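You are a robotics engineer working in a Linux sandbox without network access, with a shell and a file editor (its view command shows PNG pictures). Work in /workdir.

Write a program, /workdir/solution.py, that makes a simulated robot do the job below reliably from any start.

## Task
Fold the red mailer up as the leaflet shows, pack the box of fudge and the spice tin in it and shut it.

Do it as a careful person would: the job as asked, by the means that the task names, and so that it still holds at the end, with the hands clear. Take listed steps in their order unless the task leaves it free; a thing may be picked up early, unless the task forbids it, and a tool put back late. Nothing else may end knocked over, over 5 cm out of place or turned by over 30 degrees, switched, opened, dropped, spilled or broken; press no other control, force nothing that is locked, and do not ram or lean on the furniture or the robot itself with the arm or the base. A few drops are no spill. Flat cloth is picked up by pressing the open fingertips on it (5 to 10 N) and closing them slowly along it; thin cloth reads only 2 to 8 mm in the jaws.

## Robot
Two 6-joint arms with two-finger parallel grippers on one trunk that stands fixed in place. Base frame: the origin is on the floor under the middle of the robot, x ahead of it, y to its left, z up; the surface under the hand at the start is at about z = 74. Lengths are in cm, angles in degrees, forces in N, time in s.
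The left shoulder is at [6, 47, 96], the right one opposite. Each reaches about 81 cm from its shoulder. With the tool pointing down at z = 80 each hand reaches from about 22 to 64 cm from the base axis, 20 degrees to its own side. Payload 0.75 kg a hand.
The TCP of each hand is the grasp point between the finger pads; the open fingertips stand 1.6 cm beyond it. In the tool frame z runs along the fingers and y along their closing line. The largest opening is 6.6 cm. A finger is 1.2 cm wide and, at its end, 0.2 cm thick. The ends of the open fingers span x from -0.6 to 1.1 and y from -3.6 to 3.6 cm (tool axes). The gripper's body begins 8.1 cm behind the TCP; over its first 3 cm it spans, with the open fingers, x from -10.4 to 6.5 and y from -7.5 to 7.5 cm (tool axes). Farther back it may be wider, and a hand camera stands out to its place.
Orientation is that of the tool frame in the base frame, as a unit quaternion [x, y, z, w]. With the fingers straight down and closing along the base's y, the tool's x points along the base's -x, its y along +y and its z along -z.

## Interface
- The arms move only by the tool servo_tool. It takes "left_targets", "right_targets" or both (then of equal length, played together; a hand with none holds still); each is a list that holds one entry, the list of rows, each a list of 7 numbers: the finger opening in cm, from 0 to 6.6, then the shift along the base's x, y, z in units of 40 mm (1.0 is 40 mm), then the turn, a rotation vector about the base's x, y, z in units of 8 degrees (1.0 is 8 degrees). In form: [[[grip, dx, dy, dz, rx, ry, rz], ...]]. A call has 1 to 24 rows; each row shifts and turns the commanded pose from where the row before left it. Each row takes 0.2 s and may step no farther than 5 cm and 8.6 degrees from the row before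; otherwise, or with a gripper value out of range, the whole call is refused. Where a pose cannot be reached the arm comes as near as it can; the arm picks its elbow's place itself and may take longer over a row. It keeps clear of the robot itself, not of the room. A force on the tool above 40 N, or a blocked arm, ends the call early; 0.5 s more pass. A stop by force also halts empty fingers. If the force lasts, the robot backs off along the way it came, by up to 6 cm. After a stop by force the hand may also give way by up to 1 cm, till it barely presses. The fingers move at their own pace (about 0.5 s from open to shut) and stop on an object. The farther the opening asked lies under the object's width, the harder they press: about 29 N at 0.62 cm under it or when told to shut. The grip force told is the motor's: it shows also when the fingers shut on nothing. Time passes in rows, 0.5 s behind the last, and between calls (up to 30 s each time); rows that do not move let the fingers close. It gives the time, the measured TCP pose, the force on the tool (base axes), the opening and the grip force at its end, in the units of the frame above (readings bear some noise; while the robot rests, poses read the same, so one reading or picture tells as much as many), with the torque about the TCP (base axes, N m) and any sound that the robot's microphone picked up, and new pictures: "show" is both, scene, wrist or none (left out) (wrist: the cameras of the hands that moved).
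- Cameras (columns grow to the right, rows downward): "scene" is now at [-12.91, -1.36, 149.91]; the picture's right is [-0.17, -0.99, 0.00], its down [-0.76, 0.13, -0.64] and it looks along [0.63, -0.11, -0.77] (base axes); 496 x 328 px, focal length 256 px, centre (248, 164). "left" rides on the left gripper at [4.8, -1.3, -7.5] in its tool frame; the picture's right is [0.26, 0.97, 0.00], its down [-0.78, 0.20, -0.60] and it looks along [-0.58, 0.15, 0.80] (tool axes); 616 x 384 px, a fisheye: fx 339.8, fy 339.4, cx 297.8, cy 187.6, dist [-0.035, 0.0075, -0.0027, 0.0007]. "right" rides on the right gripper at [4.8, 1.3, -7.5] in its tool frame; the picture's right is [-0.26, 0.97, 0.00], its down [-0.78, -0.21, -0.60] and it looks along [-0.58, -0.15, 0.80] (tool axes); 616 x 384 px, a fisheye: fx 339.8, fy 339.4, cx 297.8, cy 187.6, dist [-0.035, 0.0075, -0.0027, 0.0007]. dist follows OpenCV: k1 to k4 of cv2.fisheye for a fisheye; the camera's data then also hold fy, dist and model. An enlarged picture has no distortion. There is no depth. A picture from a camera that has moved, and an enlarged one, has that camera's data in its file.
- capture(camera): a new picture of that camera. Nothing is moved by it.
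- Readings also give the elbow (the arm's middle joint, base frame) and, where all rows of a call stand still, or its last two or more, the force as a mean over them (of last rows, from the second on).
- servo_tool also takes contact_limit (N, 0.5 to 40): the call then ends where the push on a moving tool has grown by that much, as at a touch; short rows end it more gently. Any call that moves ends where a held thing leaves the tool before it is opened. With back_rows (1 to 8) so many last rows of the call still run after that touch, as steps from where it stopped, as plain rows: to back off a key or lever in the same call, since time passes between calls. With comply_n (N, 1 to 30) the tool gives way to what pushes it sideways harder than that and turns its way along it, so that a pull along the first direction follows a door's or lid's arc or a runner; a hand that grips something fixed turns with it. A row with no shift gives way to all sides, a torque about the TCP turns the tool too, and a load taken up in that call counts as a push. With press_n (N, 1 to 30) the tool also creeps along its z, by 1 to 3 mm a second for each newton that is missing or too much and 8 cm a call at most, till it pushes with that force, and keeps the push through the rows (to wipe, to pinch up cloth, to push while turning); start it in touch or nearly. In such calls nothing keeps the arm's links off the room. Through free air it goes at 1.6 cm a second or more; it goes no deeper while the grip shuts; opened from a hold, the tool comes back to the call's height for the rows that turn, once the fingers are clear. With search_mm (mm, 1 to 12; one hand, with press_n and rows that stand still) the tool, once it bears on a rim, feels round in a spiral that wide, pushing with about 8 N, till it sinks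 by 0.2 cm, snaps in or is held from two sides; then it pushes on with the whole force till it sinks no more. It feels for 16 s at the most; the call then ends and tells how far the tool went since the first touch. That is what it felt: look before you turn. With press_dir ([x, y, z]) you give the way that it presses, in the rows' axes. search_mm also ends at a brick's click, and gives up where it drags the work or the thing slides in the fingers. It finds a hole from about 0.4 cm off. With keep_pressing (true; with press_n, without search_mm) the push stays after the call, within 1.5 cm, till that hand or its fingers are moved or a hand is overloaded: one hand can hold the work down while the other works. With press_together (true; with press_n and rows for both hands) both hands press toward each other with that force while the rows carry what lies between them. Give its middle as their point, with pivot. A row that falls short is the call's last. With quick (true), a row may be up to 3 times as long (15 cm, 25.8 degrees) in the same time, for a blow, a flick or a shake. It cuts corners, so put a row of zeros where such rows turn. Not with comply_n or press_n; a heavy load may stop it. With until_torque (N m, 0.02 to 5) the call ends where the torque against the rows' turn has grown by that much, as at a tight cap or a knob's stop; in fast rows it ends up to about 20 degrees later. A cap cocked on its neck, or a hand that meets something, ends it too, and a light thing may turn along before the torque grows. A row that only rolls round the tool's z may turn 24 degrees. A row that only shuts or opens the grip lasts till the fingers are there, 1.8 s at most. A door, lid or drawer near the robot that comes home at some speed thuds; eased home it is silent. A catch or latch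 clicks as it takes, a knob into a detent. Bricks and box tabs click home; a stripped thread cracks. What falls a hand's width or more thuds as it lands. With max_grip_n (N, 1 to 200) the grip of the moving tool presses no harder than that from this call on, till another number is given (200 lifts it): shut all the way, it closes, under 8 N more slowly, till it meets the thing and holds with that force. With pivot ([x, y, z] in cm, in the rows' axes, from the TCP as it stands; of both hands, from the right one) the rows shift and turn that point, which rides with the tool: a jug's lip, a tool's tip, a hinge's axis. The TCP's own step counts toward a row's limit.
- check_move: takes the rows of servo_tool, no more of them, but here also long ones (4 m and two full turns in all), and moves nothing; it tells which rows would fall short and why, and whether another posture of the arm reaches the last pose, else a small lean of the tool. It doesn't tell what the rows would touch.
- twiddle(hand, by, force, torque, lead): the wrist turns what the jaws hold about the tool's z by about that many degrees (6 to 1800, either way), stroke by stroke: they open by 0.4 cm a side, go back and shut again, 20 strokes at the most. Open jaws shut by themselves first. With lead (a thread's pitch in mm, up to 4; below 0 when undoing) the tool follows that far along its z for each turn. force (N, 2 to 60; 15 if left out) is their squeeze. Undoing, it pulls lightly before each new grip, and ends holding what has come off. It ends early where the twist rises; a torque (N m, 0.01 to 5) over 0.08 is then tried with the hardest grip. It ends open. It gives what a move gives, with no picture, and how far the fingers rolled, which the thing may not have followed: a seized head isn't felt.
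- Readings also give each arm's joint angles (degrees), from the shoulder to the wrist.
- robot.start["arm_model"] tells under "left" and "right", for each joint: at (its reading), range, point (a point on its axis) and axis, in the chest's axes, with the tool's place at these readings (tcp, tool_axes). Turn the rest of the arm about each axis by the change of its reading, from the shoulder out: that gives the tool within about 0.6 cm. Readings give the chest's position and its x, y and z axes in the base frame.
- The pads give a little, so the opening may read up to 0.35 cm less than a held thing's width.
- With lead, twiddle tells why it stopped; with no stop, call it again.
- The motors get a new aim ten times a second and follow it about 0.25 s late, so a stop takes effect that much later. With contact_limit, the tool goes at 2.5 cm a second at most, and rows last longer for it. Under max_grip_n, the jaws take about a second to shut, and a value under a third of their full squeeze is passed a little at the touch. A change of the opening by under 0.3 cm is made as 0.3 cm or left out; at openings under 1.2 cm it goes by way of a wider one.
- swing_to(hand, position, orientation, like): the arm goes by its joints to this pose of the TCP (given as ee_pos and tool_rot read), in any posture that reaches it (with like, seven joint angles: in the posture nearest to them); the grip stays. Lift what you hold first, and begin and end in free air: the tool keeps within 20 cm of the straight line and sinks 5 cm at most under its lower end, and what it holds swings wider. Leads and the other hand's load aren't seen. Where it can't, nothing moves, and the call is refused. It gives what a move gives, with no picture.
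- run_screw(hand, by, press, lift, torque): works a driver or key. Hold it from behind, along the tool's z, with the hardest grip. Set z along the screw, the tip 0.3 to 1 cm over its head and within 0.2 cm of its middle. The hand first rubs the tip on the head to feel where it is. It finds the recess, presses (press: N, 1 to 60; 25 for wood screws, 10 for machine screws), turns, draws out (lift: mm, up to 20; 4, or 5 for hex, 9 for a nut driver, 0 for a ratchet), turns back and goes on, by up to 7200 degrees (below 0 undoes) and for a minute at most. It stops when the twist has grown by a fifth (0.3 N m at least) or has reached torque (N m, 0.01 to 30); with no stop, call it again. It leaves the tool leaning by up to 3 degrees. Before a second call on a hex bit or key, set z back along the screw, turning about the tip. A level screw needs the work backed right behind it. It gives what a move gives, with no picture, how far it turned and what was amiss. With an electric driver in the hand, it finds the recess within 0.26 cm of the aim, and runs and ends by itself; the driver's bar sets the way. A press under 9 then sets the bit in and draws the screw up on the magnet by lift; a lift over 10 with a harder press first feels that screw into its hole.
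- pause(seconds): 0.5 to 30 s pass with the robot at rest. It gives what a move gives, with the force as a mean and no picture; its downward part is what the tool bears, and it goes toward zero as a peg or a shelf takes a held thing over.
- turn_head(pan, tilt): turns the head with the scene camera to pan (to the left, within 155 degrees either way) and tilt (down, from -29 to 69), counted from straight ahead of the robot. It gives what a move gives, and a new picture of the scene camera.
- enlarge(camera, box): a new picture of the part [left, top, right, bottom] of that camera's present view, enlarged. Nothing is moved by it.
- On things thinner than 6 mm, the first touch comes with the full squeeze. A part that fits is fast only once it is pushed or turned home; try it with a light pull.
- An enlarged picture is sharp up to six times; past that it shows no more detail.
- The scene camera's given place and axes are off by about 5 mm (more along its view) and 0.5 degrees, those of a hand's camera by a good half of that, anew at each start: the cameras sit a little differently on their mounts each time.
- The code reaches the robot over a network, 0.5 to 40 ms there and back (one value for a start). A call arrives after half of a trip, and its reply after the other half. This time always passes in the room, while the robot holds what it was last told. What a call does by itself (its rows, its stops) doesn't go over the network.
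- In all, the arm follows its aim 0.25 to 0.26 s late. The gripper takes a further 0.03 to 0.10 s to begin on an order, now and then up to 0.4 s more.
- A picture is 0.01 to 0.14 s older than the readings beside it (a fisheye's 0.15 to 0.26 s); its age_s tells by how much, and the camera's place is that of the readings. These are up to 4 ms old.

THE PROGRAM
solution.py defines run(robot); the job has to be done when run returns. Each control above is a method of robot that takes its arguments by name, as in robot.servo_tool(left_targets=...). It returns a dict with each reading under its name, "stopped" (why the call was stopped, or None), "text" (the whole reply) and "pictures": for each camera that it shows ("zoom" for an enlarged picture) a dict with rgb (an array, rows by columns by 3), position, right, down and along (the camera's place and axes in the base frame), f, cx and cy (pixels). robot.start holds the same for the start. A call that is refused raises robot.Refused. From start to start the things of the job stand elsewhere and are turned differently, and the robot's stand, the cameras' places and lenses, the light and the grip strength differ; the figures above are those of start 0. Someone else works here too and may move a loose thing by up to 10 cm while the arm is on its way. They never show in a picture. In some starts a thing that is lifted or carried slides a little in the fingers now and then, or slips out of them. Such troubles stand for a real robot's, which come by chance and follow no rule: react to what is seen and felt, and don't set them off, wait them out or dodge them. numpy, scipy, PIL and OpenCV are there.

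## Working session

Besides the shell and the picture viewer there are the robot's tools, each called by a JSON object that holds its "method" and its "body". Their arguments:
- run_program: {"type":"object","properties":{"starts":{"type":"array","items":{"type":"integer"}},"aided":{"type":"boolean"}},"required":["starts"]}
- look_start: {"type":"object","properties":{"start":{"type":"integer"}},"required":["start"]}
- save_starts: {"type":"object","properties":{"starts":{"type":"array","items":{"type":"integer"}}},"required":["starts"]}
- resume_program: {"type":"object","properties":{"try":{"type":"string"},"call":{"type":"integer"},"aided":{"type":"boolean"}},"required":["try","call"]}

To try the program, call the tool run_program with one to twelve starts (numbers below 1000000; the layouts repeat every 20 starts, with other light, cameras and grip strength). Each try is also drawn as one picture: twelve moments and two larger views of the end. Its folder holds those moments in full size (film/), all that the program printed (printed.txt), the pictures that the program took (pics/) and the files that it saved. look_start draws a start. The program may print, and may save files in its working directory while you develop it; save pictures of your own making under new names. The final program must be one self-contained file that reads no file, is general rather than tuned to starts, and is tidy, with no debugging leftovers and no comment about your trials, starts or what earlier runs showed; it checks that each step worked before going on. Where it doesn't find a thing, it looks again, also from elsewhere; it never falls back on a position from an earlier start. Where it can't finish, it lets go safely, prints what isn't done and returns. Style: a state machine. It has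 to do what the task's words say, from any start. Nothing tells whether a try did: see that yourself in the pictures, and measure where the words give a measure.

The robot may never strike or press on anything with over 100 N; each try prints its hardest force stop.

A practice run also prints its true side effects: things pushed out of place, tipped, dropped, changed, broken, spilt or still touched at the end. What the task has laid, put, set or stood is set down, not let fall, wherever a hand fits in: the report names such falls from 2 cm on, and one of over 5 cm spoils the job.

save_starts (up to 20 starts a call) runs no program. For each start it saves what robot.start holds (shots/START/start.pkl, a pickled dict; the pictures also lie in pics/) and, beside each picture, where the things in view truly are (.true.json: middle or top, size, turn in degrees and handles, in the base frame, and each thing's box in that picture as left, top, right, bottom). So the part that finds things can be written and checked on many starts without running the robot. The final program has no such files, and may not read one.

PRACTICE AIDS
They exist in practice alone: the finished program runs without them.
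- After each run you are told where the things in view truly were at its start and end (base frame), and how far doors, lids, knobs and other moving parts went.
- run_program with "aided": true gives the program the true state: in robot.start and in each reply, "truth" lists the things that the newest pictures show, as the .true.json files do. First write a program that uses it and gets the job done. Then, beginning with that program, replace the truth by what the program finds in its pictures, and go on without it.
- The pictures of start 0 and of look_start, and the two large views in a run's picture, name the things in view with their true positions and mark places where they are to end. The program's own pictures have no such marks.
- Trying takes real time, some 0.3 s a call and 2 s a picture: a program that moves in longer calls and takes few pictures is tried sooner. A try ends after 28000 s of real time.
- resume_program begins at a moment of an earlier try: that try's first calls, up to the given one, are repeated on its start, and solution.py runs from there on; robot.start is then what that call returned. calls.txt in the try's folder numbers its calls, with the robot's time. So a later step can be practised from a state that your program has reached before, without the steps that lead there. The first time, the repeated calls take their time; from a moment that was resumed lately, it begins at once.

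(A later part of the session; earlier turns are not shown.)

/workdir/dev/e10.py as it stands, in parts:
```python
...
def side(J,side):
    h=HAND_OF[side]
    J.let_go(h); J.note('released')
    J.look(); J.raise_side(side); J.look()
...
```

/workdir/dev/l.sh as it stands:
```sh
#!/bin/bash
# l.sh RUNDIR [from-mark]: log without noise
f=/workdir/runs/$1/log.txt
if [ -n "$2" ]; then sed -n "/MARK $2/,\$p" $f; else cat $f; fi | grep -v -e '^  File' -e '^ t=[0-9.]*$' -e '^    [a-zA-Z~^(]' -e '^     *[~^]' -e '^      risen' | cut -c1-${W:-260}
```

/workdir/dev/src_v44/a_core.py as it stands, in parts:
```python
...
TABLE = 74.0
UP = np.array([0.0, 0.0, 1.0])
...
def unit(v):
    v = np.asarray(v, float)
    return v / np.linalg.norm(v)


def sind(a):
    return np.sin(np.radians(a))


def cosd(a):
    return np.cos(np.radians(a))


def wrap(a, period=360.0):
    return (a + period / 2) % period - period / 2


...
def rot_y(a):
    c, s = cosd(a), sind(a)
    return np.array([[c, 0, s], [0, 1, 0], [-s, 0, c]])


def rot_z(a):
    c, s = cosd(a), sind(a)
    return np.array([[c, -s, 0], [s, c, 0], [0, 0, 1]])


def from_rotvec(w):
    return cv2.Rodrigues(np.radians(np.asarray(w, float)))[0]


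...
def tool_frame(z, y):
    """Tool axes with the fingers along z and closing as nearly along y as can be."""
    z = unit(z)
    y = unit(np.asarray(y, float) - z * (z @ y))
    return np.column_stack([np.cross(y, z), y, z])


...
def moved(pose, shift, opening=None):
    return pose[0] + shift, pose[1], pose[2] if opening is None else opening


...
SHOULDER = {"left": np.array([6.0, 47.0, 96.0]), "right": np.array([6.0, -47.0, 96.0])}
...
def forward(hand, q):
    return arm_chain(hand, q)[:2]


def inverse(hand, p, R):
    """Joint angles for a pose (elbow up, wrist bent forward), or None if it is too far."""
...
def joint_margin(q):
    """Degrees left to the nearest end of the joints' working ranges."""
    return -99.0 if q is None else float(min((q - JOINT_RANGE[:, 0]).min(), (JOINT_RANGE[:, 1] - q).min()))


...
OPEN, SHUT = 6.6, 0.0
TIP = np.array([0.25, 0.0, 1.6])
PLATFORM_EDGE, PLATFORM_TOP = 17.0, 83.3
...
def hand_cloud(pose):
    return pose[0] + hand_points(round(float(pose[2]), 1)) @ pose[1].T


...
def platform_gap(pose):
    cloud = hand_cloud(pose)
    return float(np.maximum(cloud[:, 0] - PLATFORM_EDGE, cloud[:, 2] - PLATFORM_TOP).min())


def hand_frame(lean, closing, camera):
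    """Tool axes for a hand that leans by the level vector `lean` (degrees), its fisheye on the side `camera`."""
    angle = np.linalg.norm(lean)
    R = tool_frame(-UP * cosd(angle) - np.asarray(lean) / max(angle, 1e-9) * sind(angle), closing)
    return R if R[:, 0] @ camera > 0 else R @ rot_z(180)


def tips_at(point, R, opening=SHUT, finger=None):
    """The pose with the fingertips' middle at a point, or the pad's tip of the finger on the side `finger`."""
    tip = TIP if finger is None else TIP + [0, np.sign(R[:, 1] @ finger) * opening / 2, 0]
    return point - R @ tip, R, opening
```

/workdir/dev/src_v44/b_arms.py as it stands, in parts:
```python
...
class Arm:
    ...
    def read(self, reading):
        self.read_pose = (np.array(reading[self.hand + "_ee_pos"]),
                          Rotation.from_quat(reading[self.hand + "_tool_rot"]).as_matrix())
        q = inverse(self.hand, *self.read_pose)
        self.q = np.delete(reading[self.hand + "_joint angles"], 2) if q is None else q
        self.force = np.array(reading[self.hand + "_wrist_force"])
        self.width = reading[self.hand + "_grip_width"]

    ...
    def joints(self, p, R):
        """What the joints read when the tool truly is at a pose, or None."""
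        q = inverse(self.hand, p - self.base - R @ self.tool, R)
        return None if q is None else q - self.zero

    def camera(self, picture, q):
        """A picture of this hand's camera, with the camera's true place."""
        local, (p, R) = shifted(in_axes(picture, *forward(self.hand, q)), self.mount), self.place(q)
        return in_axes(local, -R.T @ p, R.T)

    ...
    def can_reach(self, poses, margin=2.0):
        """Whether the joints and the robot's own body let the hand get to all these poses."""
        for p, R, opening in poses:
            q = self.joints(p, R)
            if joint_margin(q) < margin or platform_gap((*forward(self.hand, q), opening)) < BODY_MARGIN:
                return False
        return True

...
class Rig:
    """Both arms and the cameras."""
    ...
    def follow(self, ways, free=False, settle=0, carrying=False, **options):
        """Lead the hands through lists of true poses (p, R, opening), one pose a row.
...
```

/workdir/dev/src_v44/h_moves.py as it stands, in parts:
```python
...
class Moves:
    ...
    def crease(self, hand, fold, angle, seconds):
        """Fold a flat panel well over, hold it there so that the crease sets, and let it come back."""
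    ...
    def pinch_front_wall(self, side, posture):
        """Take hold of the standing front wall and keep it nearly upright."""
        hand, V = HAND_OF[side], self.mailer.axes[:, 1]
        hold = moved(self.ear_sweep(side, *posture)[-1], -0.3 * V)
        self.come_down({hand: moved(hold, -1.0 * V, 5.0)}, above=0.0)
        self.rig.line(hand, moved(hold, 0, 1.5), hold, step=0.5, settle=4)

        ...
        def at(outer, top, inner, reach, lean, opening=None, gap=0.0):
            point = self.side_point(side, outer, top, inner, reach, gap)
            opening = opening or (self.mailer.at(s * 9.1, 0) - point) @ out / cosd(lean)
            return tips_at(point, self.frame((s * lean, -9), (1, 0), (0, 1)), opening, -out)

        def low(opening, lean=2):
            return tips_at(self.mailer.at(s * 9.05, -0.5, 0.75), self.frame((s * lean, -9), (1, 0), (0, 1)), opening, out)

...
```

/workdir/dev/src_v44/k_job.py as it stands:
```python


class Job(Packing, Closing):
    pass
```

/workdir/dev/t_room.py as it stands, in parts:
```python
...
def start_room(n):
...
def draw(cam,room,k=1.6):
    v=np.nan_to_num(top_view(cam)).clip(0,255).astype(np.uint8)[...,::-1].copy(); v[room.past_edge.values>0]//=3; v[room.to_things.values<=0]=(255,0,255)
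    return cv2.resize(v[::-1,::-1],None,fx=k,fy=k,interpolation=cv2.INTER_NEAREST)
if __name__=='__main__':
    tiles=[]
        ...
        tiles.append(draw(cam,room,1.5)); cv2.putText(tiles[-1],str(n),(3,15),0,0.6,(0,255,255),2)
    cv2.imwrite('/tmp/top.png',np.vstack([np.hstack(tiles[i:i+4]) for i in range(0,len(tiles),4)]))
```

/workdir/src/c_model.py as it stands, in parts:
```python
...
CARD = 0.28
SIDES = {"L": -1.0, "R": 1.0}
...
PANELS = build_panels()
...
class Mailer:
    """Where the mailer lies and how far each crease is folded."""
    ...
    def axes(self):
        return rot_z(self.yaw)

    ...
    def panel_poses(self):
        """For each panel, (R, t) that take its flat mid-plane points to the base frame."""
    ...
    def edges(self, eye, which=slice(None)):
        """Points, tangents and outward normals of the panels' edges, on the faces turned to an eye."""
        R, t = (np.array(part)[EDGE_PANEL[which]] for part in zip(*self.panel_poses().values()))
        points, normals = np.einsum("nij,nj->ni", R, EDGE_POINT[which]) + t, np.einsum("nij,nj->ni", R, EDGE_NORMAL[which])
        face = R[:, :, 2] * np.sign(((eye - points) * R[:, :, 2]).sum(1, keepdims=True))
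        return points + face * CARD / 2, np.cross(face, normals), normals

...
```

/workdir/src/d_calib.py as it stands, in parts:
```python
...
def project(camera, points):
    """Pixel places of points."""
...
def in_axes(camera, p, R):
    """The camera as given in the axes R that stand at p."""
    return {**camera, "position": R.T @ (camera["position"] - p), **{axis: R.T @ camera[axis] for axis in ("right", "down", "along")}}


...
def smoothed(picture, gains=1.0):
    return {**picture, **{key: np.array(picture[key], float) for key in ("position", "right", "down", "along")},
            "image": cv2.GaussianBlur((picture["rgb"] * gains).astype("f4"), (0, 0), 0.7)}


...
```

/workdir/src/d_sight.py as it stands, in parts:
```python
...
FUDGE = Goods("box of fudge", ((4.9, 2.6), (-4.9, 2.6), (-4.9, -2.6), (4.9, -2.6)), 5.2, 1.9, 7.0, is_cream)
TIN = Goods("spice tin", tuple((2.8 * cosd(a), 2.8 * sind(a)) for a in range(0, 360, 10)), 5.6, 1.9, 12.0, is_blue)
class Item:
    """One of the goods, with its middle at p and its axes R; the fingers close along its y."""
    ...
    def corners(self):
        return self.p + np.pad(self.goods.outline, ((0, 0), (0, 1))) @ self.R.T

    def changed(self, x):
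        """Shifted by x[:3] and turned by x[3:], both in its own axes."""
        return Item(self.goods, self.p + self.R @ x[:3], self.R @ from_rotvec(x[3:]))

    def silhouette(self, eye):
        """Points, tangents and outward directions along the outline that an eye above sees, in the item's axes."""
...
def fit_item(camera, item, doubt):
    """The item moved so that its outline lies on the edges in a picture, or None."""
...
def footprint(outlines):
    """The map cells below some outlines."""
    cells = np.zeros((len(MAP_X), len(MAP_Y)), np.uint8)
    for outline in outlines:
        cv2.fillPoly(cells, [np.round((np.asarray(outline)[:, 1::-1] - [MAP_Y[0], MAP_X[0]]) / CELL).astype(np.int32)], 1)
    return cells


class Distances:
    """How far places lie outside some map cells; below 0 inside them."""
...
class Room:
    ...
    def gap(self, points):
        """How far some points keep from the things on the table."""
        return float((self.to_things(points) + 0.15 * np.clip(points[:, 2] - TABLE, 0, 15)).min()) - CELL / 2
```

```bash
cd /workdir && for r in 037 038 039; do echo "== $r"; W=215 dev/l.sh ${r}_start58 | grep -v -e '^   \[' -e '>> stopped' | sed -e 's/ e([^)]*)//g' | tail -32; done
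```

```text
== 037
closing t=469.6 | l (32.23 11.93 0.90) F(0 1 -2) g1.90 | r (34.39 -4.31 0.77) F(-2 -3 18) g0.19 || M=(32.4, 3.8, 74.2, -89.0, 0) | inner L 93.3 | top L 77.0
closing t=472.0 | l (32.20 12.21 1.04) F(4 1 -2) g1.30 || M=(32.4, 3.8, 74.2, -89.0, 1) | back ear R 91.3 | front 86.4 | inner L 109.4 | outer L 89.9 | top L 69.3
rolled t=474.0 | l (32.21 12.35 1.14) F(-0 6 0) g0.83 || M=(32.5, 3.7, 74.3, -89.0, 1) | top L 71.1
eased t=476.9 | inner L 107.7 | top L 72.4
opened t=478.9 | l (32.04 12.10 1.23) F(-1 2 0) g2.54 || M=(32.5, 3.7, 74.2, -89.0, 0) | inner L 102.2 | top L 77.0
#### MARK roll L t 479.9 call 365
      >> heard: click, click
held t=486.2 | l (32.44 12.27 0.88) F(-6 13 18) g0.83 | r (34.58 -4.45 0.76) F(-2 -5 19) g0.19 || M=(32.6, 3.6, 74.1, -89.0, 0) | back ear R 91.9 | front 87.2 | inner L 100.3 | 
released t=489.7 | l (32.59 11.64 0.87) F(-4 9 20) g0.83 | r (34.21 -4.59 12.37) F(-0 -0 -2) g2.38 || M=(32.7, 2.9, 74.3, -90.0, 1)
   look () -> 32.88 3.10 -90.1 moved 0.33 -0.61 -1.0 n=[83] {} true [32.7, 2.9, 74.3] -90.0
   look ('right',) -> 32.98 3.00 -89.9 moved 0.10 -0.10 0.2 n=[119, 25] [ 0.08  0.13 -0.55 -0.01 -0.07  0.04] {} true [32.7, 2.8, 74.3] -90.0
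lifted t=509.6 | l (32.76 11.39 0.85) F(-3 8 18) g0.83 | r (32.37 -13.98 4.54) F(-1 -4 0) g4.62 || M=(32.8, 2.7, 74.2, -90.0, 0) | inner L 99.5 | inner R 35.5 | outer R 6.0 | to
let go t=511.8 | r (32.49 -18.67 4.80) F(4 3 -1) g4.59 || M=(32.8, 2.7, 74.4, -90.0, 2) | inner L 98.8 | inner R 15.2 | outer R -0.2 | top L 81.6 | top R 0.8
   look ('right',) -> 33.18 3.09 -89.8 moved 0.20 0.09 0.2 n=[108, 20] [ 0.17  0.09 -0.44  0.02 -0.04  0.05] {} true [32.8, 2.7, 74.4] -90.0
lifted t=522.7 | l (32.80 11.25 0.85) F(-2 6 18) g0.83 | r (32.70 -13.96 3.97) F(-1 -3 -1) g4.62 || M=(32.9, 2.6, 74.3, -90.0, 1) | front 87.9 | inner R 38.4 | outer R 2.4 | top
raised t=531.3 | l (32.85 11.14 0.80) F(-2 5 19) g0.83 | r (32.70 -2.32 9.33) F(-1 -4 1) g6.58 || M=(33.0, 2.5, 74.4, -90.0, 2) | inner L 97.7 | inner R 21.4 | outer R 88.3 | t
top t=533.3 | r (32.84 -0.97 8.50) F(-3 -7 4) g6.59 || M=(33.0, 2.4, 74.3, -90.0, 1) | back ear R 94.3 | front ear R 94.5 | inner R 32.3 | outer R 90.5 | top R 35.8
top t=535.0 | r (32.93 -0.68 7.79) F(1 -4 6) g6.59 || M=(33.0, 2.4, 74.1, -89.0, 0) | top R 49.9
top t=536.8 | r (32.87 -0.58 7.22) F(2 2 6) g6.54 | top R 67.8
held t=542.3 | r (32.88 -0.73 7.05) F(2 1 5) g6.54 | inner R 31.4 | outer R 89.0 | top R 74.7
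side raised t=546.0 | r (32.71 -7.43 15.90) F(-0 -1 -2) g6.58 || M=(33.0, 2.4, 74.4, -89.0, 2) | inner L 95.5 | inner R 17.4 | top L 85.0 | top R 40.8
   look () -> 33.41 2.97 -89.5 moved 0.22 -0.12 0.2 n=[60] {} true [33.0, 2.4, 74.4] -89.0
#### MARK side R t 547.1 call 427
closed in t=558.0 | l (32.92 10.95 0.80) F(-2 4 18) g0.83 | r (33.10 -4.12 4.86) F(-1 -4 3) g4.27 || M=(33.0, 2.3, 74.4, -90.0, 1) | inner R 29.5 | outer R 90.5 | top R 81.3
down t=561.0 | r (33.30 -4.17 1.15) F(-3 -7 5) g4.03 || M=(33.0, 2.3, 74.1, -90.0, 0) | back 90.1 | inner R 48.4 | top R 98.9
closing t=564.8 | r (33.28 -4.89 1.04) F(-0 -7 1) g2.62 || M=(33.1, 2.3, 74.2, -90.0, 1) | back ear R 90.7 | front ear R 90.4 | inner L 94.7 | inner R 66.5 | outer R 89.2 | top L 85.8 | top R 95.2
closing t=566.9 | r (33.33 -5.07 1.41) F(1 2 0) g2.11 || M=(33.1, 2.3, 74.4, -89.0, 2) | back ear R 89.4 | front ear R 89.7 | inner L 93.9 | inner R 81.2 | top L 86.6 | top R 85.2
closing t=568.2 | r (33.41 -5.28 1.46) F(2 -2 0) g1.63 | inner R 95.7 | top R 75.5
rolled t=570.2 | r (33.45 -5.60 1.37) F(-2 -5 1) g0.86 || M=(33.1, 2.4, 74.4, -89.0, 2) | inner R 109.8 | outer R 90.0 | top R 70.3
eased t=573.1 || M=(33.1, 2.3, 74.4, -89.0, 2) | inner R 108.8 | top R 71.4
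opened t=575.1 | r (33.23 -5.43 1.44) F(-2 -2 1) g2.45 || M=(33.1, 2.3, 74.5, -89.0, 2) | inner L 93.1 | top L 87.3 | top R 69.4
#### MARK roll R t 576.1 call 450
== 038
begin t=576.1 | l (32.97 11.01 0.73) F(0 4 18) g0.82 | r (33.24 -5.41 1.44) F(-2 -2 0) g2.45 || dge=(47.1, -17.2, 74.9, -16.0, 0) || tin=(53.7, -12.4, 74.9, 63.0, 0) || M=(33.1, 2
   look ('right',) -> 33.53 2.95 -89.1 moved 0.12 -0.01 0.5 n=[51, 17] [ 0.38  0.73 -0.05 -0.25 -0.06  0.09] {} true [33.1, 2.3, 74.5] -89.0
on top t=582.3 | r (33.86 -5.63 6.32) F(-2 -1 4) g0.46 || M=(33.1, 2.3, 74.2, -89.0, 0) | top R 68.8
pressed t=584.4 | r (33.93 -5.53 6.15) F(-7 -11 22) g0.34 || M=(33.2, 2.3, 74.1, -89.0, 0) | back ear R 91.0 | front ear R 91.0
on top t=590.2 | l (33.00 10.90 0.68) F(-1 4 19) g0.83 | r (33.75 -4.93 6.51) F(1 0 4) g0.50 || M=(33.2, 2.3, 74.2, -89.0, 1) | back ear R 89.9 | front ear R 89.9 | inner L 91.3
pressed t=592.3 | r (33.77 -4.72 6.14) F(-6 -6 22) g0.62 || M=(33.2, 2.2, 74.1, -89.0, 0) | back ear R 95.5 | front ear R 94.7 | inner R 62.9 | outer R 90.6 | top R 92.9
on top t=598.2 | r (33.64 -5.75 6.08) F(-1 -2 3) g0.48 || M=(33.2, 2.2, 74.2, -89.0, 0) | front ear R 96.3 | inner L 89.9 | inner R 63.8 | outer R 52.0 | top L 90.6 | top R 55.2
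pressed t=600.4 | r (33.68 -5.40 6.02) F(-6 -5 21) g0.43 || M=(33.2, 2.2, 74.1, -89.0, 0) | back ear R 123.2 | front ear R 119.0 | outer R 55.0
Traceback (most recent call last):
<run_path>.Trouble: the tabs of the right wall did not click
== 039
begin t=576.1 | l (32.97 11.01 0.73) F(0 4 18) g0.82 | r (33.24 -5.41 1.44) F(-2 -2 0) g2.45 || dge=(47.1, -17.2, 74.9, -16.0, 0) || tin=(53.7, -12.4, 74.9, 63.0, 0) || M=(33.1, 2
up t=577.5 | r (33.07 -5.39 2.00) F(1 -1 -2) g1.41 || M=(33.1, 2.3, 74.6, -89.0, 3)
squeezed t=580.1 | r (33.20 -5.52 2.11) F(-0 -4 0) g0.99 || M=(33.2, 2.3, 74.7, -89.0, 3) | inner L 92.4 | inner R 109.9
      >> heard: click, click
dragged t=583.0 | l (33.07 11.20 0.67) F(1 5 18) g0.85 | r (34.16 -5.40 -0.30) F(-6 -20 26) g0.96 || M=(33.5, 2.5, 74.1, -87.0, 0) | front 88.8 | inner R 100.2 | top L 88.1 | top
clamped t=587.3 || M=(33.5, 2.5, 74.1, -88.0, 0)
Traceback (most recent call last):
<run_path>.Trouble: stopped in row 3 (left hand): the force on the tool passed its limit at 42 N (the readings are from after the stop); the commanded pose is now the measured one
```

```bash
cd /workdir && cat > src/f_poses.py <<'EOF'


# --------------------------------------------------------------------------
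# Hand poses on the mailer m; level vectors and spots are in its own axes
# --------------------------------------------------------------------------
HAND_OF = {"L": "left", "R": "right"}
OTHER = {"left": "right", "right": "left", "L": "R", "R": "L"}

Fold = namedtuple("Fold", "name hinge out length camera lean opening force")
FRONT_WALL = Fold("front", (3.5, -5.4), (0, -1), 6.5, (-1, 0), (8, -9), OPEN, 12.5)
BACK_EARS = {side: Fold("back ear " + side, (s * 8.48, 7.2), (s, 0), 4.97, (0, -1), (13 * s, 0), 3.2, 8) for side, s in SIDES.items()}
SIDE_WALLS = {side: Fold("inner " + side, (s * 15.33, -0.5), (s, 0), 6.95, (0, 1), (9 * s, -3), 4.6, 10) for side, s in SIDES.items()}

Pin = namedtuple("Pin", "hand spot lean roll")
FRONT_PINS = Pin("left", (2.5, 3.3), (-20, 20), 270), Pin("left", (-4.0, 3.3), (-20, 20), 270)
EAR_PINS = {"R": Pin("left", (-4.0, 2.0), (-18, 0), 345), "L": Pin("right", (4.0, 2.0), (18, 0), 195)}

FRONT_CREASE, EAR_CREASE, FRONT_REST, BACK_HALFWAY, FLAP_ANGLE = 149.0, 171.0, 85.0, 37.0, 114.0
FIRST_PINCHES = {"L": ((1.8, 3.2), 15), "R": ((1.8, 3.2), 5)}
SECOND_PINCH = (3.2, 3.1), 30

SWEEP = ((4.0, -2.8, 1.5), (4.0, -0.8, 2.0), (3.9, 0.8, 3.6), (3.2, 2.2, 5.0), (1.8, 3.3, 5.0), (0.2, 3.6, 5.0),
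         (-1.4, 3.1, 5.0), (-2.4, 2.2, 3.6), (-2.9, 1.2, 2.0), (-2.9, 0.3, SHUT))
EAR_SWEEP = ((4.0, -2.2, SHUT), (4.0, -0.8, 1.2), (3.9, 0.8, 2.4), (3.2, 2.2, 3.8), (1.8, 3.3, 4.8), *SWEEP[5:])
FLAP_SWEEP = ((4.8, -2.8, 1.5), (4.8, -0.8, 2.0), (4.8, 1.4, 4.0), (4.5, 3.3, 6.0), (3.4, 4.7, OPEN), (1.8, 5.1, OPEN), (0.0, 4.8, 6.2))
FLAP_SPOT = 0.5

PAD = TIP - [0.0, 0.0, 0.65]
PITCH = 13.0
PACKED = {FUDGE: (-3.3, 0.45, 9.0), TIN: (3.5, 0.4, -9.0)}


def toward_shoulder(hand, point):
    return unit((SHOULDER[hand] - point) * [1, 1, 0])


def frame(m, lean, closing, camera):
    return hand_frame(*(m.axes @ [*vector, 0.0] for vector in (lean, closing, camera)))


def carried(pose, m, place):
    """A pose that rides with the mailer from m to another place."""
    turn = place.axes @ m.axes.T
    return place.at(0, 0) + turn @ (pose[0] - m.at(0, 0)), turn @ pose[1], pose[2]


def pinning(m, pin):
    """Shut fingertips on the base."""
    return tips_at(m.at(*pin.spot, CARD), frame(m, pin.lean, (-sind(pin.roll), cosd(pin.roll)), (cosd(pin.roll), sind(pin.roll))))


def finger_at(m, fold, angle, gap=0.0, depth=0.0):
    """The outer finger bears on a panel that stands at an angle.

    The fingertip reaches past the panel's edge by depth; gap keeps the pad away from the panel.
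    """
    out, R = m.axes @ [*fold.out, 0.0], frame(m, fold.lean, fold.out, fold.camera)
    along, face = out * cosd(angle) + UP * sind(angle), out * sind(angle) - UP * cosd(angle)
    point = m.at(*fold.hinge, CARD / 2) + fold.length * along + CARD / 2 * face
    if angle < 90 - np.dot(fold.lean, fold.out):
        point = point + depth * R[:, 2] + gap * out
    else:
        point = point - depth * along + gap * face
    return tips_at(point, R, fold.opening, out)


def edge_angle(m, fold):
    """How steeply the line from a crease to the free edge beyond it rises."""
    R, t = m.panel_poses()[fold.name]
    edge = R @ [*(np.array(fold.hinge) + fold.length * np.array(fold.out)), 0.0] + t - m.at(*fold.hinge, CARD / 2)
    return np.degrees(np.arctan2(edge[2], edge @ m.axes @ [*fold.out, 0.0]))


def sweep_round(crease, out, ahead, R, steps):
    """One finger sweeps a panel round its crease, from `out` through `ahead`, and pinches it flat."""
    return [tips_at(crease + a * out + b * ahead, R, opening, ahead) for a, b, opening in steps]


def ear_sweep(m, side, steps=EAR_SWEEP):
    """The sweep of a front ear, which ends pinched to the standing wall."""
    s, (U, V, _) = SIDES[side], m.axes.T
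    up, inward = UP * sind(FRONT_REST) - V * cosd(FRONT_REST), V * sind(FRONT_REST) + UP * cosd(FRONT_REST)
    R = from_rotvec((90 - FRONT_REST) * U) @ frame(m, (s * 15, 0), (0, 1), (-s, 0))
    return sweep_round(m.at(s * 8.48, -5.4, CARD / 2) + 3.0 * up, s * U, inward, R, steps)


def front_pinch(m, side):
    """Open astride the front wall, nearly shut, and shut on it."""
    return ear_sweep(m, side, ((-2.9, 1.8, 4.6), (-2.9, 0.75, 1.5), (-2.9, 0.0, SHUT)))


def back_ear_pinch(m, side, spot, lean):
    """A spot of a back ear between the fingertips; spot counts up the wall and away from it."""
    along, height = rot_z(m.angles["back"])[:2, :2] @ spot
    return tips_at(m.at(SIDES[side] * 8.48, 5.4 + along, CARD / 2 + height), frame(m, (0, lean), (1, 0), (0, -SIDES[side])))


def round_back_crease(m, pose, angle):
    hinge, turn = m.at(0, 5.4, CARD / 2), from_rotvec(angle * m.axes[:, 0])
    return hinge + turn @ (pose[0] - hinge), turn @ pose[1], pose[2]


def astride(m, side, height, opening, inward=0.0):
    """A finger on each side of the line where a side's ears stand."""
    return tips_at(m.at(SIDES[side] * (8.48 - inward), 1.5, height), frame(m, (0, -18), (1, 0), (0, 1)), opening)


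def side_frame(m, side, lean, back=-9.0):
    return frame(m, (SIDES[side] * lean, back), (1, 0), (0, 1))


def side_point(m, side, outer, top, inner, reach, gap=0.0):
    """A point on the outside of a side's inner wall, `reach` from its crease."""
    total = outer + top + inner
    links = ((6.5, outer), (0.69, outer + top), (reach, total), (CARD / 2 + gap, total - 90))
    out, height = sum(length * np.array([cosd(angle), sind(angle)]) for length, angle in links)
    return m.at(SIDES[side] * (8.83 + out), -0.5, CARD / 2 + height)


def side_push(m, side, outer, top, inner, depth, gap=0.0, opening=4.6):
    """The outer finger bears on a side's edge, or on its face once that is steep enough."""
    lean, out = np.interp(outer, [0, 60], [9, 16]), SIDES[side] * m.axes[:, 0]
    R = side_frame(m, side, lean, np.interp(outer, [0, 50], [-3, -9]))
    if outer + top + inner < 90 - lean:
        point = side_point(m, side, outer, top, inner, 6.26) + depth * R[:, 2] + gap * out
    else:
        point = side_point(m, side, outer, top, inner, 6.26 - depth, gap)
    return tips_at(point, R, opening, out)


def side_roll(m, side, outer, top, inner, reach, lean, opening=None, gap=0.0):
    """The inner finger bears on the inner wall; the other one stays on the outer wall unless an opening is given."""
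    point, out = side_point(m, side, outer, top, inner, reach, gap), SIDES[side] * m.axes[:, 0]
    opening = opening or (m.at(SIDES[side] * 9.1, 0) - point) @ out / cosd(lean)
    return tips_at(point, side_frame(m, side, lean), opening, -out)


def side_foot(m, side, opening):
    """Astride a rolled side, the outer pad at its foot."""
    return tips_at(m.at(SIDES[side] * 9.05, -0.5, 0.75), side_frame(m, side, 2), opening, SIDES[side] * m.axes[:, 0])


def wall_pinch(m, side, height, opening):
    """Astride a finished side wall."""
    return tips_at(m.at(SIDES[side] * 8.48, -0.5, height), side_frame(m, side, 0), opening)


def wall_top(m):
    """The fingertips on top of the right wall, clear of the lid's way."""
    return tips_at(m.at(8.65, -1.5, 6.8), frame(m, (25, 0), (1, 0), (0, 1)), 0.6)


def wing_sweep(m, side, steps):
    """The sweep of a wing, with the fingers coming nearly level from its side."""
    s, (R, t) = SIDES[side], m.panel_poses()["lid"]
    out, up, ahead = s * R[:, 0], R[:, 1], R[:, 2]
    tool = tool_frame(-out * sind(72) - up * cosd(72), ahead)
    return sweep_round(R @ [s * 7.75, 18.2, 0] + t, out, ahead, tool if tool[2, 0] < 0 else tool @ rot_z(180), steps)


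def lid_frame(m, lean):
    """Tool axes for the left hand over the lid; lean is toward the back."""
    return from_rotvec(-lean * m.axes[:, 0]) @ frame(m, (-18, 0), (0, 1), (1, 0))


def flap_sweep(m):
    """A pose beside the flap, then the sweep."""
    R, t = m.panel_poses()["lid"]
    sweep = sweep_round(R @ [FLAP_SPOT, 22.38, 0] + t, R[:, 1], R[:, 2], lid_frame(m, 0), FLAP_SWEEP)
    return [moved(sweep[0], -9 * R[:, 0]), *sweep]


def wedge(m, lid):
    """One fingertip on the folded flap and the other on the back of the lid."""
    poses = m.changed(angles={"lid": lid, "flap": FLAP_ANGLE}).panel_poses()
    front, ridge = (R @ [FLAP_SPOT, v, -CARD / 2] + t for (R, t), v in ((poses["flap"], 26.18), (poses["lid"], 22.38)))
    R, normal = lid_frame(m, -min(15.0, lid / 2)), poses["lid"][0][:, 2]
    return tips_at(front, R, min(OPEN, abs((ridge - front) @ normal / (R[:, 1] @ normal))), -m.axes[:, 1])


def on_lid(m, lid, reach, lean):
    """The open hand with its rear fingertip on the lid."""
    R, t = m.changed(angles={"lid": lid}).panel_poses()["lid"]
    return tips_at(R @ [FLAP_SPOT, 11.9 + reach, -CARD / 2] + t, lid_frame(m, lean), OPEN, m.axes[:, 1])


def lid_front(m):
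    return tips_at(m.at(0, -3.6, 6.8), lid_frame(m, 5))


def grasp_at(item, pitch, opening=OPEN):
    """The pads beside an item's middle; the fisheye is on its +x side and the hand leans the other way."""
    R = hand_frame(-pitch * item.R[:, 0], item.R[:, 1], item.R[:, 0])
    return item.p - R @ PAD, R, opening


def packed(m, goods, back=0.0):
    """An item just over its place in the box, tilted so that the hand leans away from the near wall."""
    u, v, tilt = PACKED[goods]
    return Item(goods, m.at(u, v - back, CARD + goods.height / 2 + 0.4), m.axes @ rot_y(tilt) @ rot_z(90))
EOF
cat > src/g_plan.py <<'EOF'


# --------------------------------------------------------------------------
# Choosing where on the table each stage of the job is done
# --------------------------------------------------------------------------
Stage = namedtuple("Stage", "poses card supports")
EASY = 2.5
ORIGIN = Mailer(0.0, 0.0, 0.0)


def card_points(m):
    return m.edges(m.at(0, 0, 50))[0][::4]


def build_stages():
    """For each stage, with the mailer at the origin: key poses of the hands, the card's extent, and spots that bear a load."""
    flat = ORIGIN
    front = flat.changed(angles={"front": FRONT_REST})
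    eared = front.changed(angles={name: 100.0 for name in PANELS if "ear" in name})
    half, walled = eared.changed(angles={"back": BACK_HALFWAY}), eared.changed(angles={"back": 90.0})
    box = flat.changed(angles={name: 90.0 for name in PANELS if name.split()[0] in ("front", "back", "outer", "top", "inner")})

    def stage(shapes, folds=(), left=(), right=()):
        spots = [np.add(fold.hinge, (fold.length + 0.5) * np.array(fold.out)) for fold in folds] + [(-7, -4), (7, -4), (-7, 4), (7, 4)]
        return Stage([("left", pose) for pose in left] + [("right", pose) for pose in right],
                     np.concatenate([card_points(m) for m in shapes]), np.array([flat.at(*spot) for spot in spots]))

    def lifted(pose, by=8.0):
        return [pose, moved(pose, by * UP)]

    def prying(fold):
        return [moved(finger_at(flat, fold, 0, 1.6), 0.3 * UP), moved(finger_at(flat, fold, 0, 0.8), 9 * UP)]

    def creasing(fold, angle):
        return prying(fold) + [finger_at(flat, fold, a, 0, 1.3) for a in (angle, 130, 110, 80)] + [moved(finger_at(flat, fold, 85, 1.2, 1.3), 5 * UP)]

    def sweeping(side):
        return lifted(ear_sweep(flat, side)[0], 6) + ear_sweep(flat, side)[2::2]

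    def holding(side):
        return lifted(front_pinch(flat, side)[0], 6)

    def halfway(side):
        return lifted(round_back_crease(flat, back_ear_pinch(flat, side, *FIRST_PINCHES[side]), BACK_HALFWAY + 1), 6)

    def back_ear(side):
        return (creasing(BACK_EARS[side], EAR_CREASE) + lifted(pinning(flat, EAR_PINS[OTHER[side]]))
                + lifted(back_ear_pinch(flat, side, *FIRST_PINCHES[side]), 7) + halfway(side)[:1])

    def siding(side):
        pushes = ((30, 10, 38, 1.6), (60, 10, 33, 2.2), (90, 7, 22, 5.1, 0, OPEN), (92, 60, 34, 5.1, 0, OPEN), (92, 102, 34, 5.1, 0, OPEN))
        return prying(SIDE_WALLS[side]) + [side_push(flat, side, *push) for push in pushes] + lifted(side_foot(flat, side, 4.2), 10)

    def winging(side):
        return wing_sweep(box, side, ((8.5, 2.5, 5.0), (8.0, -2.8, 1.5), *SWEEP[::2]))

    second = back_ear_pinch(half, "L", *SECOND_PINCH)
    packing = [moved(grasp_at(packed(box, goods, back), PITCH, goods.width + 0.7), height * UP)
               for goods in PACKED for height, back in ((0, 0), (7.3, 2))]
    return {
        "front wall": stage([flat, front], [FRONT_WALL], [pose for pin in FRONT_PINS for pose in lifted(pinning(flat, pin))],
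                            creasing(FRONT_WALL, FRONT_CREASE) + holding("R")),
        "left front ear": stage([front], left=sweeping("L"), right=holding("R")),
        "right front ear": stage([front], left=holding("L"), right=sweeping("R")),
        "back ears": stage([eared, half], BACK_EARS.values(), back_ear("L"), back_ear("R") + holding("R")),
        "left side": stage([half, walled], [SIDE_WALLS["L"]],
                           halfway("L") + lifted(second, 5) + lifted(round_back_crease(flat, second, 56), 10) + siding("L"),
                           halfway("R") + lifted(astride(flat, "R", CARD, 3.0, 0.4), 10)),
        "right side": stage([walled.changed(angles={"outer L": 90.0})], [SIDE_WALLS["R"]], lifted(wall_pinch(flat, "L", 0.8, 3.0)), siding("R")),
        "pack left": stage([box], left=packing),
        "pack right": stage([box], right=packing),
        "lid": stage([box], left=winging("L") + flap_sweep(box)[::2] + [wedge(box, 30), wedge(box, 63), on_lid(box, 88, 6.8, 6), lid_front(box)],
                     right=winging("R") + [wall_top(box)]),
    }


STAGES = build_stages()
PLACES = [(x, y, yaw) for x in np.arange(26.0, 42.0) for y in np.arange(-4.0, 17.0, 2) for yaw in np.arange(-110.0, -34.0, 5)]


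def laid(points, place):
    """Points given for the mailer at the origin, for the mailer at a place."""
    return points @ place.axes.T + [place.x, place.y, 0.0]


def apart(a, b):
    """A rough length of the way from one place of the mailer to another."""
    return np.hypot(a.x - b.x, a.y - b.y) + 0.2 * abs(wrap(a.yaw - b.yaw))


class Plan:
    """A place of the mailer for each stage, and ways between places."""

    def __init__(self, rig, room, blank):
        self.rig, self.room, self.places = rig, room, {}
        last = Mailer(32.0, 6.0, -70.0)
        for name in STAGES:
            last = self.places[name] = self.best_place(name, last)

    def card_gap(self, points):
        """How far the card keeps from the things on the table and from the robot; what lies flat passes below its platform."""
        return min(self.room.gap(points), (points[:, 0] - PLATFORM_EDGE + 6.0 * (points[:, 2] < TABLE + 1)).min())

    def ease(self, name, place, enough=-np.inf):
        """The least of a stage's margins at a place, roughly in cm; the search ends once it is below `enough`."""
        stage = STAGES[name]
        ease = min(EASY, self.card_gap(laid(stage.card, place)), -self.room.past_edge(laid(stage.supports, place)).max())
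        for hand, pose in stage.poses:
            if ease < enough:
                break
            pose = carried(pose, ORIGIN, place)
            q = self.rig[hand].joints(*pose[:2])
            if q is None:
                return -9.0
            ease = min(ease, joint_margin(q) / 4, platform_gap((*forward(hand, q), pose[2])) - 0.6, self.room.gap(hand_cloud(pose)))
        return ease

    def best_place(self, name, near):
        best, score = near, self.ease(name, near)
        for place in sorted((Mailer(*place) for place in PLACES), key=lambda place: apart(place, near)):
            cost = 0.2 + 0.04 * apart(place, near)
            if EASY - cost < score:
                break
            value = self.ease(name, place, score + cost) - cost
            if value > score:
                best, score = place, value
        return best

    def suits(self, name, m):
        """Whether a stage can be done where the mailer lies."""
        return self.ease(name, m) > min(1.2, self.ease(name, self.places[name]) - 0.5)

    def way(self, m, goal, holds=()):
        """Places on a way, bowed round what stands on the table, that the (hand, pose) in holds can follow."""
        change, card = np.array([goal.x - m.x, goal.y - m.y, wrap(goal.yaw - m.yaw)]), card_points(Mailer(0, 0, 0, m.angles))
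        count = int(np.ceil(max(np.hypot(*change[:2]) / 0.7, abs(change[2]) / 2.0, 2)))

        def bowed(bow):
            return [m.changed(f * change + 4 * f * (1 - f) * np.array(bow)) for f in np.linspace(0, 1, count + 1)]

        def cost(bow):
            places = bowed(bow)[1:-1:1 + count // 12]
            crowding = np.mean([max(0.0, 1.5 - self.card_gap(laid(card, place))) ** 2 for place in places])
            stuck = sum(not self.rig[hand].can_reach([carried(pose, m, place) for place in places], 1.0) for hand, pose in holds)
            return crowding + 100 * stuck + 0.01 * np.linalg.norm(bow)

        return bowed(min(((x, y, f * change[2]) for x in (0, -1.5, -3, -6) for y in (0, -4, 4) for f in (0, -0.25, 0.25)), key=cost))

    def swept(self, m, first):
        """The map cells that the card or the fingers will pass over from the stage `first` on."""
        outlines = []
        for name in list(STAGES)[list(STAGES).index(first):]:
            goal = self.places[name]
            outlines += [corners for place in self.way(m, goal)[::2] for corners in place.corners()]
            clouds = [hand_cloud(carried(pose, ORIGIN, goal)) for _, pose in STAGES[name].poses]
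            outlines += [cv2.convexHull(low[:, :2].astype("f4"))[:, 0] for cloud in clouds for low in [cloud[cloud[:, 2] < TABLE + 3.0]] if len(low)]
            m = Mailer(goal.x, goal.y, goal.yaw, m.angles | ({"back": 90.0} if name == "left side" else {}))
            outlines += m.corners()
        return footprint(outlines)
EOF
mkdir -p dev/old && mv src/h_moves.py src/i_pack.py src/j_lid.py src/k_job.py dev/old/
cat > dev/off.py <<'EOF'
# offline helper: the sources on a nominal robot
import glob,pickle,itertools,sys,json
exec(''.join(open(f).read() for f in sorted(glob.glob('/workdir/src/[a-y]_*.py'))))
np.set_printoptions(precision=2,suppress=True,linewidth=200)
def f1(v,n=1): return '('+' '.join(f'{x:.{n}f}' for x in np.atleast_1d(v))+')'
class R0: start=pickle.load(open('/workdir/shots/0/start.pkl','rb'))
rig=Rig(R0); rig0=Rig(R0)
import PIL.Image
def load_pic(path):
    d=json.load(open(path+'.json')); d['rgb']=np.array(PIL.Image.open(path+'.png').convert('RGB')); return d
def hand_cam(path,hand,gains=1.0):
    "camera with the arm's calibration applied; the tool pose is got back from the picture's camera pose"
    pic=smoothed(load_pic(path),gains); ref=in_axes(smoothed(R0.start['pictures'][hand]),*rig0[hand].read_pose)
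    A=lambda c: np.column_stack([c[k] for k in ('right','down','along')])
    R=A(pic)@A(ref).T; p=pic['position']-R@ref['position']; q=inverse(hand,p,R); rig[hand].q=q
    return rig[hand].camera(pic,q)
def show_fit(c,item,doubt,out='/tmp/m.png',zoom=1.6):
    global find_edges
    fe=find_edges; last={}
    def spy(cam,*a):
        r=fe(cam,*a); last['r']=r; last['c']=cam; print(len(r[0]),'of',len(a[0]),end='; '); return r
    find_edges=spy; f=fit_item(c,item,doubt); find_edges=fe
    im=cv2.resize(np.clip(last['c']['image'],0,255).astype(np.uint8)[...,::-1].copy(),None,fx=zoom,fy=zoom)
    for it,col in ((item,(255,0,0)),(f,(0,255,255))):
        if it:
            for x in project(c,it.p+it.silhouette(c['position'])[0]@it.R.T): cv2.circle(im,tuple(((x+.5)*zoom).astype(int).tolist()),1,col,-1)
    for x in last['r'][1]: cv2.circle(im,tuple(((x+.5)*zoom).astype(int).tolist()),2,(0,0,255),-1)
    cv2.imwrite(out,im); print(f and (f.p,f.yaw)); return f
EOF
cat > dev/t_plan.py <<'EOF'
import sys; ARGS=sys.argv[1:]
exec(open('/workdir/dev/t_room.py').read().split("if __name__")[0])
tiles=[]
for n in map(int,ARGS) if ARGS else range(20):
    S,cam,m,items,room=start_room(n); t0=time.time(); P=Plan(rig,room,m); t1=time.time(); sw=P.swept(m,'front wall'); D=Distances(sw)
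    print(n,' '.join(f"{p.x:.0f},{p.y:.0f},{p.yaw:.0f}[{P.ease(k,p):.1f}]" for k,p in P.places.items()),f'{t1-t0:.1f}s {time.time()-t1:.1f}s',[round(float(D(i.corners).min()),1) for i in items],flush=True)
    im=draw(cam,room,1.5); c=cv2.resize(sw[::-1,::-1],None,fx=1.5,fy=1.5,interpolation=cv2.INTER_NEAREST); cv2.drawContours(im,cv2.findContours(c,cv2.RETR_LIST,cv2.CHAIN_APPROX_NONE)[0],-1,(0,255,255),1)
    tiles.append(im); cv2.putText(im,str(n),(3,15),0,0.6,(0,255,255),2)
tiles+=[0*tiles[0]]*(-len(tiles)%4)
cv2.imwrite('/tmp/top.png',np.vstack([np.hstack(tiles[i:i+4]) for i in range(0,len(tiles),4)]))
EOF
python3 dev/t_plan.py
```

```text
0 33,6,-45[2.5] 36,6,-95[2.5] 36,6,-85[2.5] 36,4,-95[2.5] 37,6,-85[2.5] 37,6,-85[2.5] 37,6,-85[2.5] 35,0,-85[2.5] 34,0,-90[2.5] 0.7s 0.1s [-2.5, 7.8]
1 35,-2,-35[2.5] 30,4,-90[0.6] 30,4,-90[0.6] 30,4,-90[0.7] 36,4,-85[2.0] 36,8,-85[2.5] 36,8,-85[2.5] 35,0,-85[2.5] 34,0,-90[2.5] 1.6s 0.1s [-6.0, -14.3]
2 39,4,-70[2.5] 39,4,-85[2.5] 39,4,-85[2.5] 36,2,-90[2.5] 37,6,-85[2.5] 37,6,-85[2.5] 37,6,-85[2.5] 35,0,-85[2.5] 34,0,-90[2.5] 0.5s 0.1s [-11.3, 6.0]
3 39,4,-70[2.5] 39,4,-85[2.5] 39,4,-85[2.5] 35,4,-90[2.0] 37,6,-85[2.5] 36,12,-75[1.2] 36,12,-75[2.5] 36,0,-75[2.5] 36,0,-95[2.5] 2.5s 0.1s [-15.8, -3.0]
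4 33,6,-45[2.5] 32,6,-85[0.6] 32,6,-85[0.6] 32,6,-85[0.8] 37,6,-85[2.3] 37,6,-85[2.5] 37,6,-85[2.5] 35,0,-85[2.5] 34,0,-90[2.5] 2.4s 0.1s [-2.8, -7.0]
5 33,6,-45[2.5] 33,6,-95[0.7] 33,6,-95[0.6] 32,4,-80[1.5] 38,6,-80[2.5] 38,6,-80[2.4] 38,6,-80[2.5] 36,0,-80[2.5] 36,0,-95[2.5] 2.5s 0.1s [-8.2, -3.2]
6 33,6,-40[2.0] 30,6,-90[0.3] 30,6,-90[0.3] 30,6,-90[0.3] 35,4,-90[1.9] 36,8,-90[2.5] 36,8,-90[2.5] 35,0,-85[2.5] 34,0,-90[2.5] 2.0s 0.1s [-13.8, -5.7]
7 33,6,-45[2.5] 36,6,-95[2.5] 36,6,-85[2.5] 36,4,-95[2.5] 37,6,-85[2.5] 37,6,-85[2.5] 37,6,-85[2.5] 35,0,-85[2.5] 34,0,-90[2.5] 0.8s 0.1s [-2.5, -7.1]
8 33,6,-45[2.5] 36,6,-95[2.5] 36,6,-85[2.5] 36,4,-95[2.5] 40,-2,-70[0.8] 40,-2,-90[2.5] 38,2,-90[2.5] 38,-2,-90[2.5] 35,0,-100[2.5] 1.4s 0.2s [4.2, -0.5]
9 33,6,-45[2.5] 36,6,-95[2.5] 36,6,-85[2.5] 36,4,-95[2.5] 37,6,-85[2.5] 37,8,-85[2.5] 37,8,-85[2.5] 35,0,-85[2.5] 34,0,-90[2.5] 0.8s 0.1s [-11.8, -5.4]
10 33,6,-45[2.5] 36,-2,-100[1.5] 38,-2,-100[0.9] 32,4,-80[1.5] 38,6,-80[2.5] 36,12,-75[1.0] 36,12,-75[2.5] 36,0,-75[2.5] 36,0,-95[2.5] 2.5s 0.2s [-19.2, -12.6]
11 33,6,-45[2.5] 36,6,-95[2.5] 36,6,-85[2.5] 36,4,-95[2.5] 40,-2,-70[0.7] 40,-2,-90[2.5] 38,2,-90[2.5] 38,-2,-90[2.5] 37,2,-90[2.5] 1.2s 0.2s [1.1, -4.2]
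12 33,6,-45[2.5] 36,6,-95[2.5] 36,6,-85[2.5] 36,4,-95[2.5] 37,6,-85[2.5] 37,6,-85[2.5] 37,6,-85[2.5] 35,0,-85[2.5] 34,0,-90[2.5] 0.9s 0.1s [-8.4, -2.2]
13 33,6,-45[2.5] 35,6,-95[2.1] 35,6,-85[2.1] 34,2,-85[2.5] 37,6,-85[2.5] 37,6,-85[2.5] 37,6,-85[2.5] 35,0,-85[2.5] 34,0,-90[2.5] 1.2s 0.1s [-0.5, 0.7]
14 32,6,-45[1.3] 29,6,-85[-0.7] 29,6,-85[-0.7] 29,6,-85[-0.7] 34,4,-90[1.3] 35,4,-90[2.5] 35,4,-90[2.5] 35,0,-85[2.5] 34,0,-90[2.5] 2.3s 0.1s [-6.2, 2.5]
15 33,6,-45[2.5] 35,-2,-95[1.5] 35,0,-85[1.8] 34,4,-85[1.5] 37,6,-85[2.5] 36,12,-75[1.0] 36,12,-75[2.5] 36,0,-75[2.5] 36,0,-95[2.5] 2.5s 0.2s [-15.4, -15.2]
16 33,6,-45[2.5] 34,6,-95[1.2] 34,6,-85[1.2] 33,2,-80[2.0] 38,6,-80[2.5] 38,8,-80[2.5] 38,8,-80[2.5] 36,0,-80[2.5] 36,0,-95[2.5] 2.5s 0.1s [-9.1, -2.2]
17 33,6,-45[2.5] 36,6,-95[2.5] 36,6,-85[2.5] 36,4,-95[2.5] 37,6,-85[2.5] 37,8,-85[2.5] 37,8,-85[2.5] 35,0,-85[2.5] 34,0,-90[2.5] 0.8s 0.1s [-10.1, -6.1]
18 33,6,-45[2.5] 36,6,-95[2.5] 36,6,-85[2.5] 36,4,-95[2.5] 37,6,-85[2.5] 37,6,-85[2.5] 37,6,-85[2.5] 35,0,-85[2.5] 34,0,-90[2.5] 0.8s 0.1s [-9.5, -1.8]
19 33,6,-45[2.5] 36,-2,-100[1.9] 39,-2,-105[1.4] 33,2,-80[2.0] 38,6,-80[2.5] 35,12,-85[1.6] 35,12,-85[2.5] 35,0,-85[2.5] 34,0,-90[2.5] 2.6s 0.2s [-14.7, -16.0]
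```

```bash
cd /workdir && python3 - <<'EOF'
import re
s=open('src/f_poses.py').read()
s=s.replace('''EAR_SWEEP = ((4.0, -2.2, SHUT), (4.0, -0.8, 1.2), (3.9, 0.8, 2.4), (3.2, 2.2, 3.8), (1.8, 3.3, 4.8), *SWEEP[5:])''',
'''EAR_SWEEP = ((4.0, -2.1, SHUT), (4.0, -0.4, 1.2), (3.9, 0.8, 2.2), (3.2, 2.2, 3.6), (1.8, 3.3, 4.7), (0.2, 3.6, 5.0),
             (-1.4, 3.1, 4.5), (-2.4, 2.2, 3.5), (-2.9, 1.2, 2.0), (-2.9, 0.3, SHUT))''')
s=s.replace("149.0, 171.0, 85.0, 37.0","149.0, 171.0, 86.0, 37.0").replace("frame(m, (s * 15, 0), (0, 1), (-s, 0))","frame(m, (s * 13, 0), (0, 1), (-s, 0))")
s=s.replace("((-2.9, 1.8, 4.6), (-2.9, 0.75, 1.5)","((-2.9, 1.8, 3.3), (-2.9, 0.75, 1.5)")
open('src/f_poses.py','w').write(s)
EOF
cat > dev/t_terms.py <<'EOF'
import sys; ARGS=sys.argv[1:]
exec(open('/workdir/dev/t_room.py').read().split("if __name__")[0])
def terms(P,name,place):
    st=STAGES[name]; o=f"{name} {place.x:.0f},{place.y:.0f},{place.yaw:.0f}: card {P.card_gap(laid(st.card,place)):.1f} sup {-P.room.past_edge(laid(st.supports,place)).max():.1f}"
    for k,(h,pose) in enumerate(st.poses):
        pose=carried(pose,ORIGIN,place); q=P.rig[h].joints(*pose[:2])
        if q is None: o+=f' {h[0]}{k}:far'; continue
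        for tag,v in (('j',joint_margin(q)/4),('p',platform_gap(pose)-0.6),('o',P.room.gap(hand_cloud(pose)))):
            if v<1.8: o+=f' {h[0]}{k}{tag}:{v:.1f}'
    return o
for n in map(int,ARGS):
    S,cam,m,items,room=start_room(n); P=Plan(rig,room,m); print('layout',n)
    for k,p in P.places.items():
        if P.ease(k,p)<1.8: print('  ',terms(P,k,p))
EOF
python3 dev/t_terms.py 14 6 1 4 5 10 8 3 16
```

```text
layout 14
   front wall 32,6,-45: card 1.3 sup 3.0
   left front ear 28,6,-90: card 0.8 sup 3.0 l0j:1.8 l0p:-0.0 l1p:1.5 l2p:0.6 l3p:0.6 l4p:0.6 l5p:1.1 r6p:0.5 r7p:1.5
   right front ear 28,6,-90: card 0.8 sup 3.0 l0p:0.5 l1p:1.5 r2p:-0.0 r3p:1.5 r4p:0.6 r5p:0.6 r6p:0.6 r7p:1.1
   back ears 28,6,-90: card 0.8 sup 3.0 l11p:-0.0 r24p:0.5 r25p:1.5
   left side 34,4,-90: card 1.3 sup 9.0 l4p:1.5 r17p:1.6
layout 6
   left front ear 29,6,-90: card 1.3 sup 3.0 l0p:0.8 l2p:1.1 l3p:1.1 l4p:1.1 l5p:1.1 r6p:1.1
   right front ear 29,6,-90: card 1.3 sup 3.0 l0p:1.1 r2p:0.8 r4p:1.1 r5p:1.1 r6p:1.1 r7p:1.1
   back ears 29,4,-95: card 1.3 sup 2.5 l11p:0.9 r24j:0.8 r24p:0.8 r25j:0.9 r25p:1.8
layout 1
   left front ear 30,0,-95: card 0.8 sup 1.8 l0p:0.9 l2p:1.1 l3p:1.1 l4p:1.1 l5p:1.1 r6p:1.1
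   right front ear 29,0,-90: card 1.3 sup 1.1 l0p:1.1 r2p:0.8 r4p:1.1 r5p:1.1 r6p:1.1 r7p:1.1
   back ears 29,0,-95: card 1.6 sup 1.0 l11p:0.9 r24j:1.5 r24p:0.8 r25j:1.5 r25p:1.8
layout 4
   left front ear 31,6,-90: card 1.8 sup 6.0 l0p:0.9 l2p:1.1 l3p:1.1 l4p:1.1 l5p:1.1 r6p:1.1
   right front ear 31,6,-90: card 1.8 sup 6.0 l0p:1.1 r2p:0.9 r4p:1.1 r5p:1.1 r6p:1.1 r7p:1.1
   back ears 31,6,-90: card 1.8 sup 6.0 l11p:1.7 r24p:1.1
layout 5
   left front ear 33,6,-95: card 1.3 sup 7.0 l0p:1.2 r6p:1.1
   right front ear 33,6,-95: card 1.3 sup 7.0 r2p:0.9 r4p:1.1 r5p:1.4 r6p:1.6 r7p:1.1
   back ears 32,6,-85: card 2.3 sup 6.0 r21j:1.7 r24p:1.7
layout 10
   left front ear 35,-2,-100: card 2.3 sup 1.5
   right front ear 35,-2,-100: card 2.3 sup 1.5 r2p:0.9 r4p:1.1
   back ears 32,6,-85: card 1.8 sup 3.5 r21j:1.7 r24p:1.7
   right side 36,12,-75: card 11.3 sup 1.0 l0p:1.6 r9j:1.2
layout 8
   left side 38,-2,-75: card 7.9 sup 0.7 l2j:0.8 l3j:1.6 l6p:1.0
layout 3
   right side 36,12,-75: card 11.3 sup 2.0 l0p:1.6 r9j:1.2
layout 16
   left front ear 34,6,-95: card 1.8 sup 8.0
   right front ear 34,8,-85: card 1.8 sup 8.0
```

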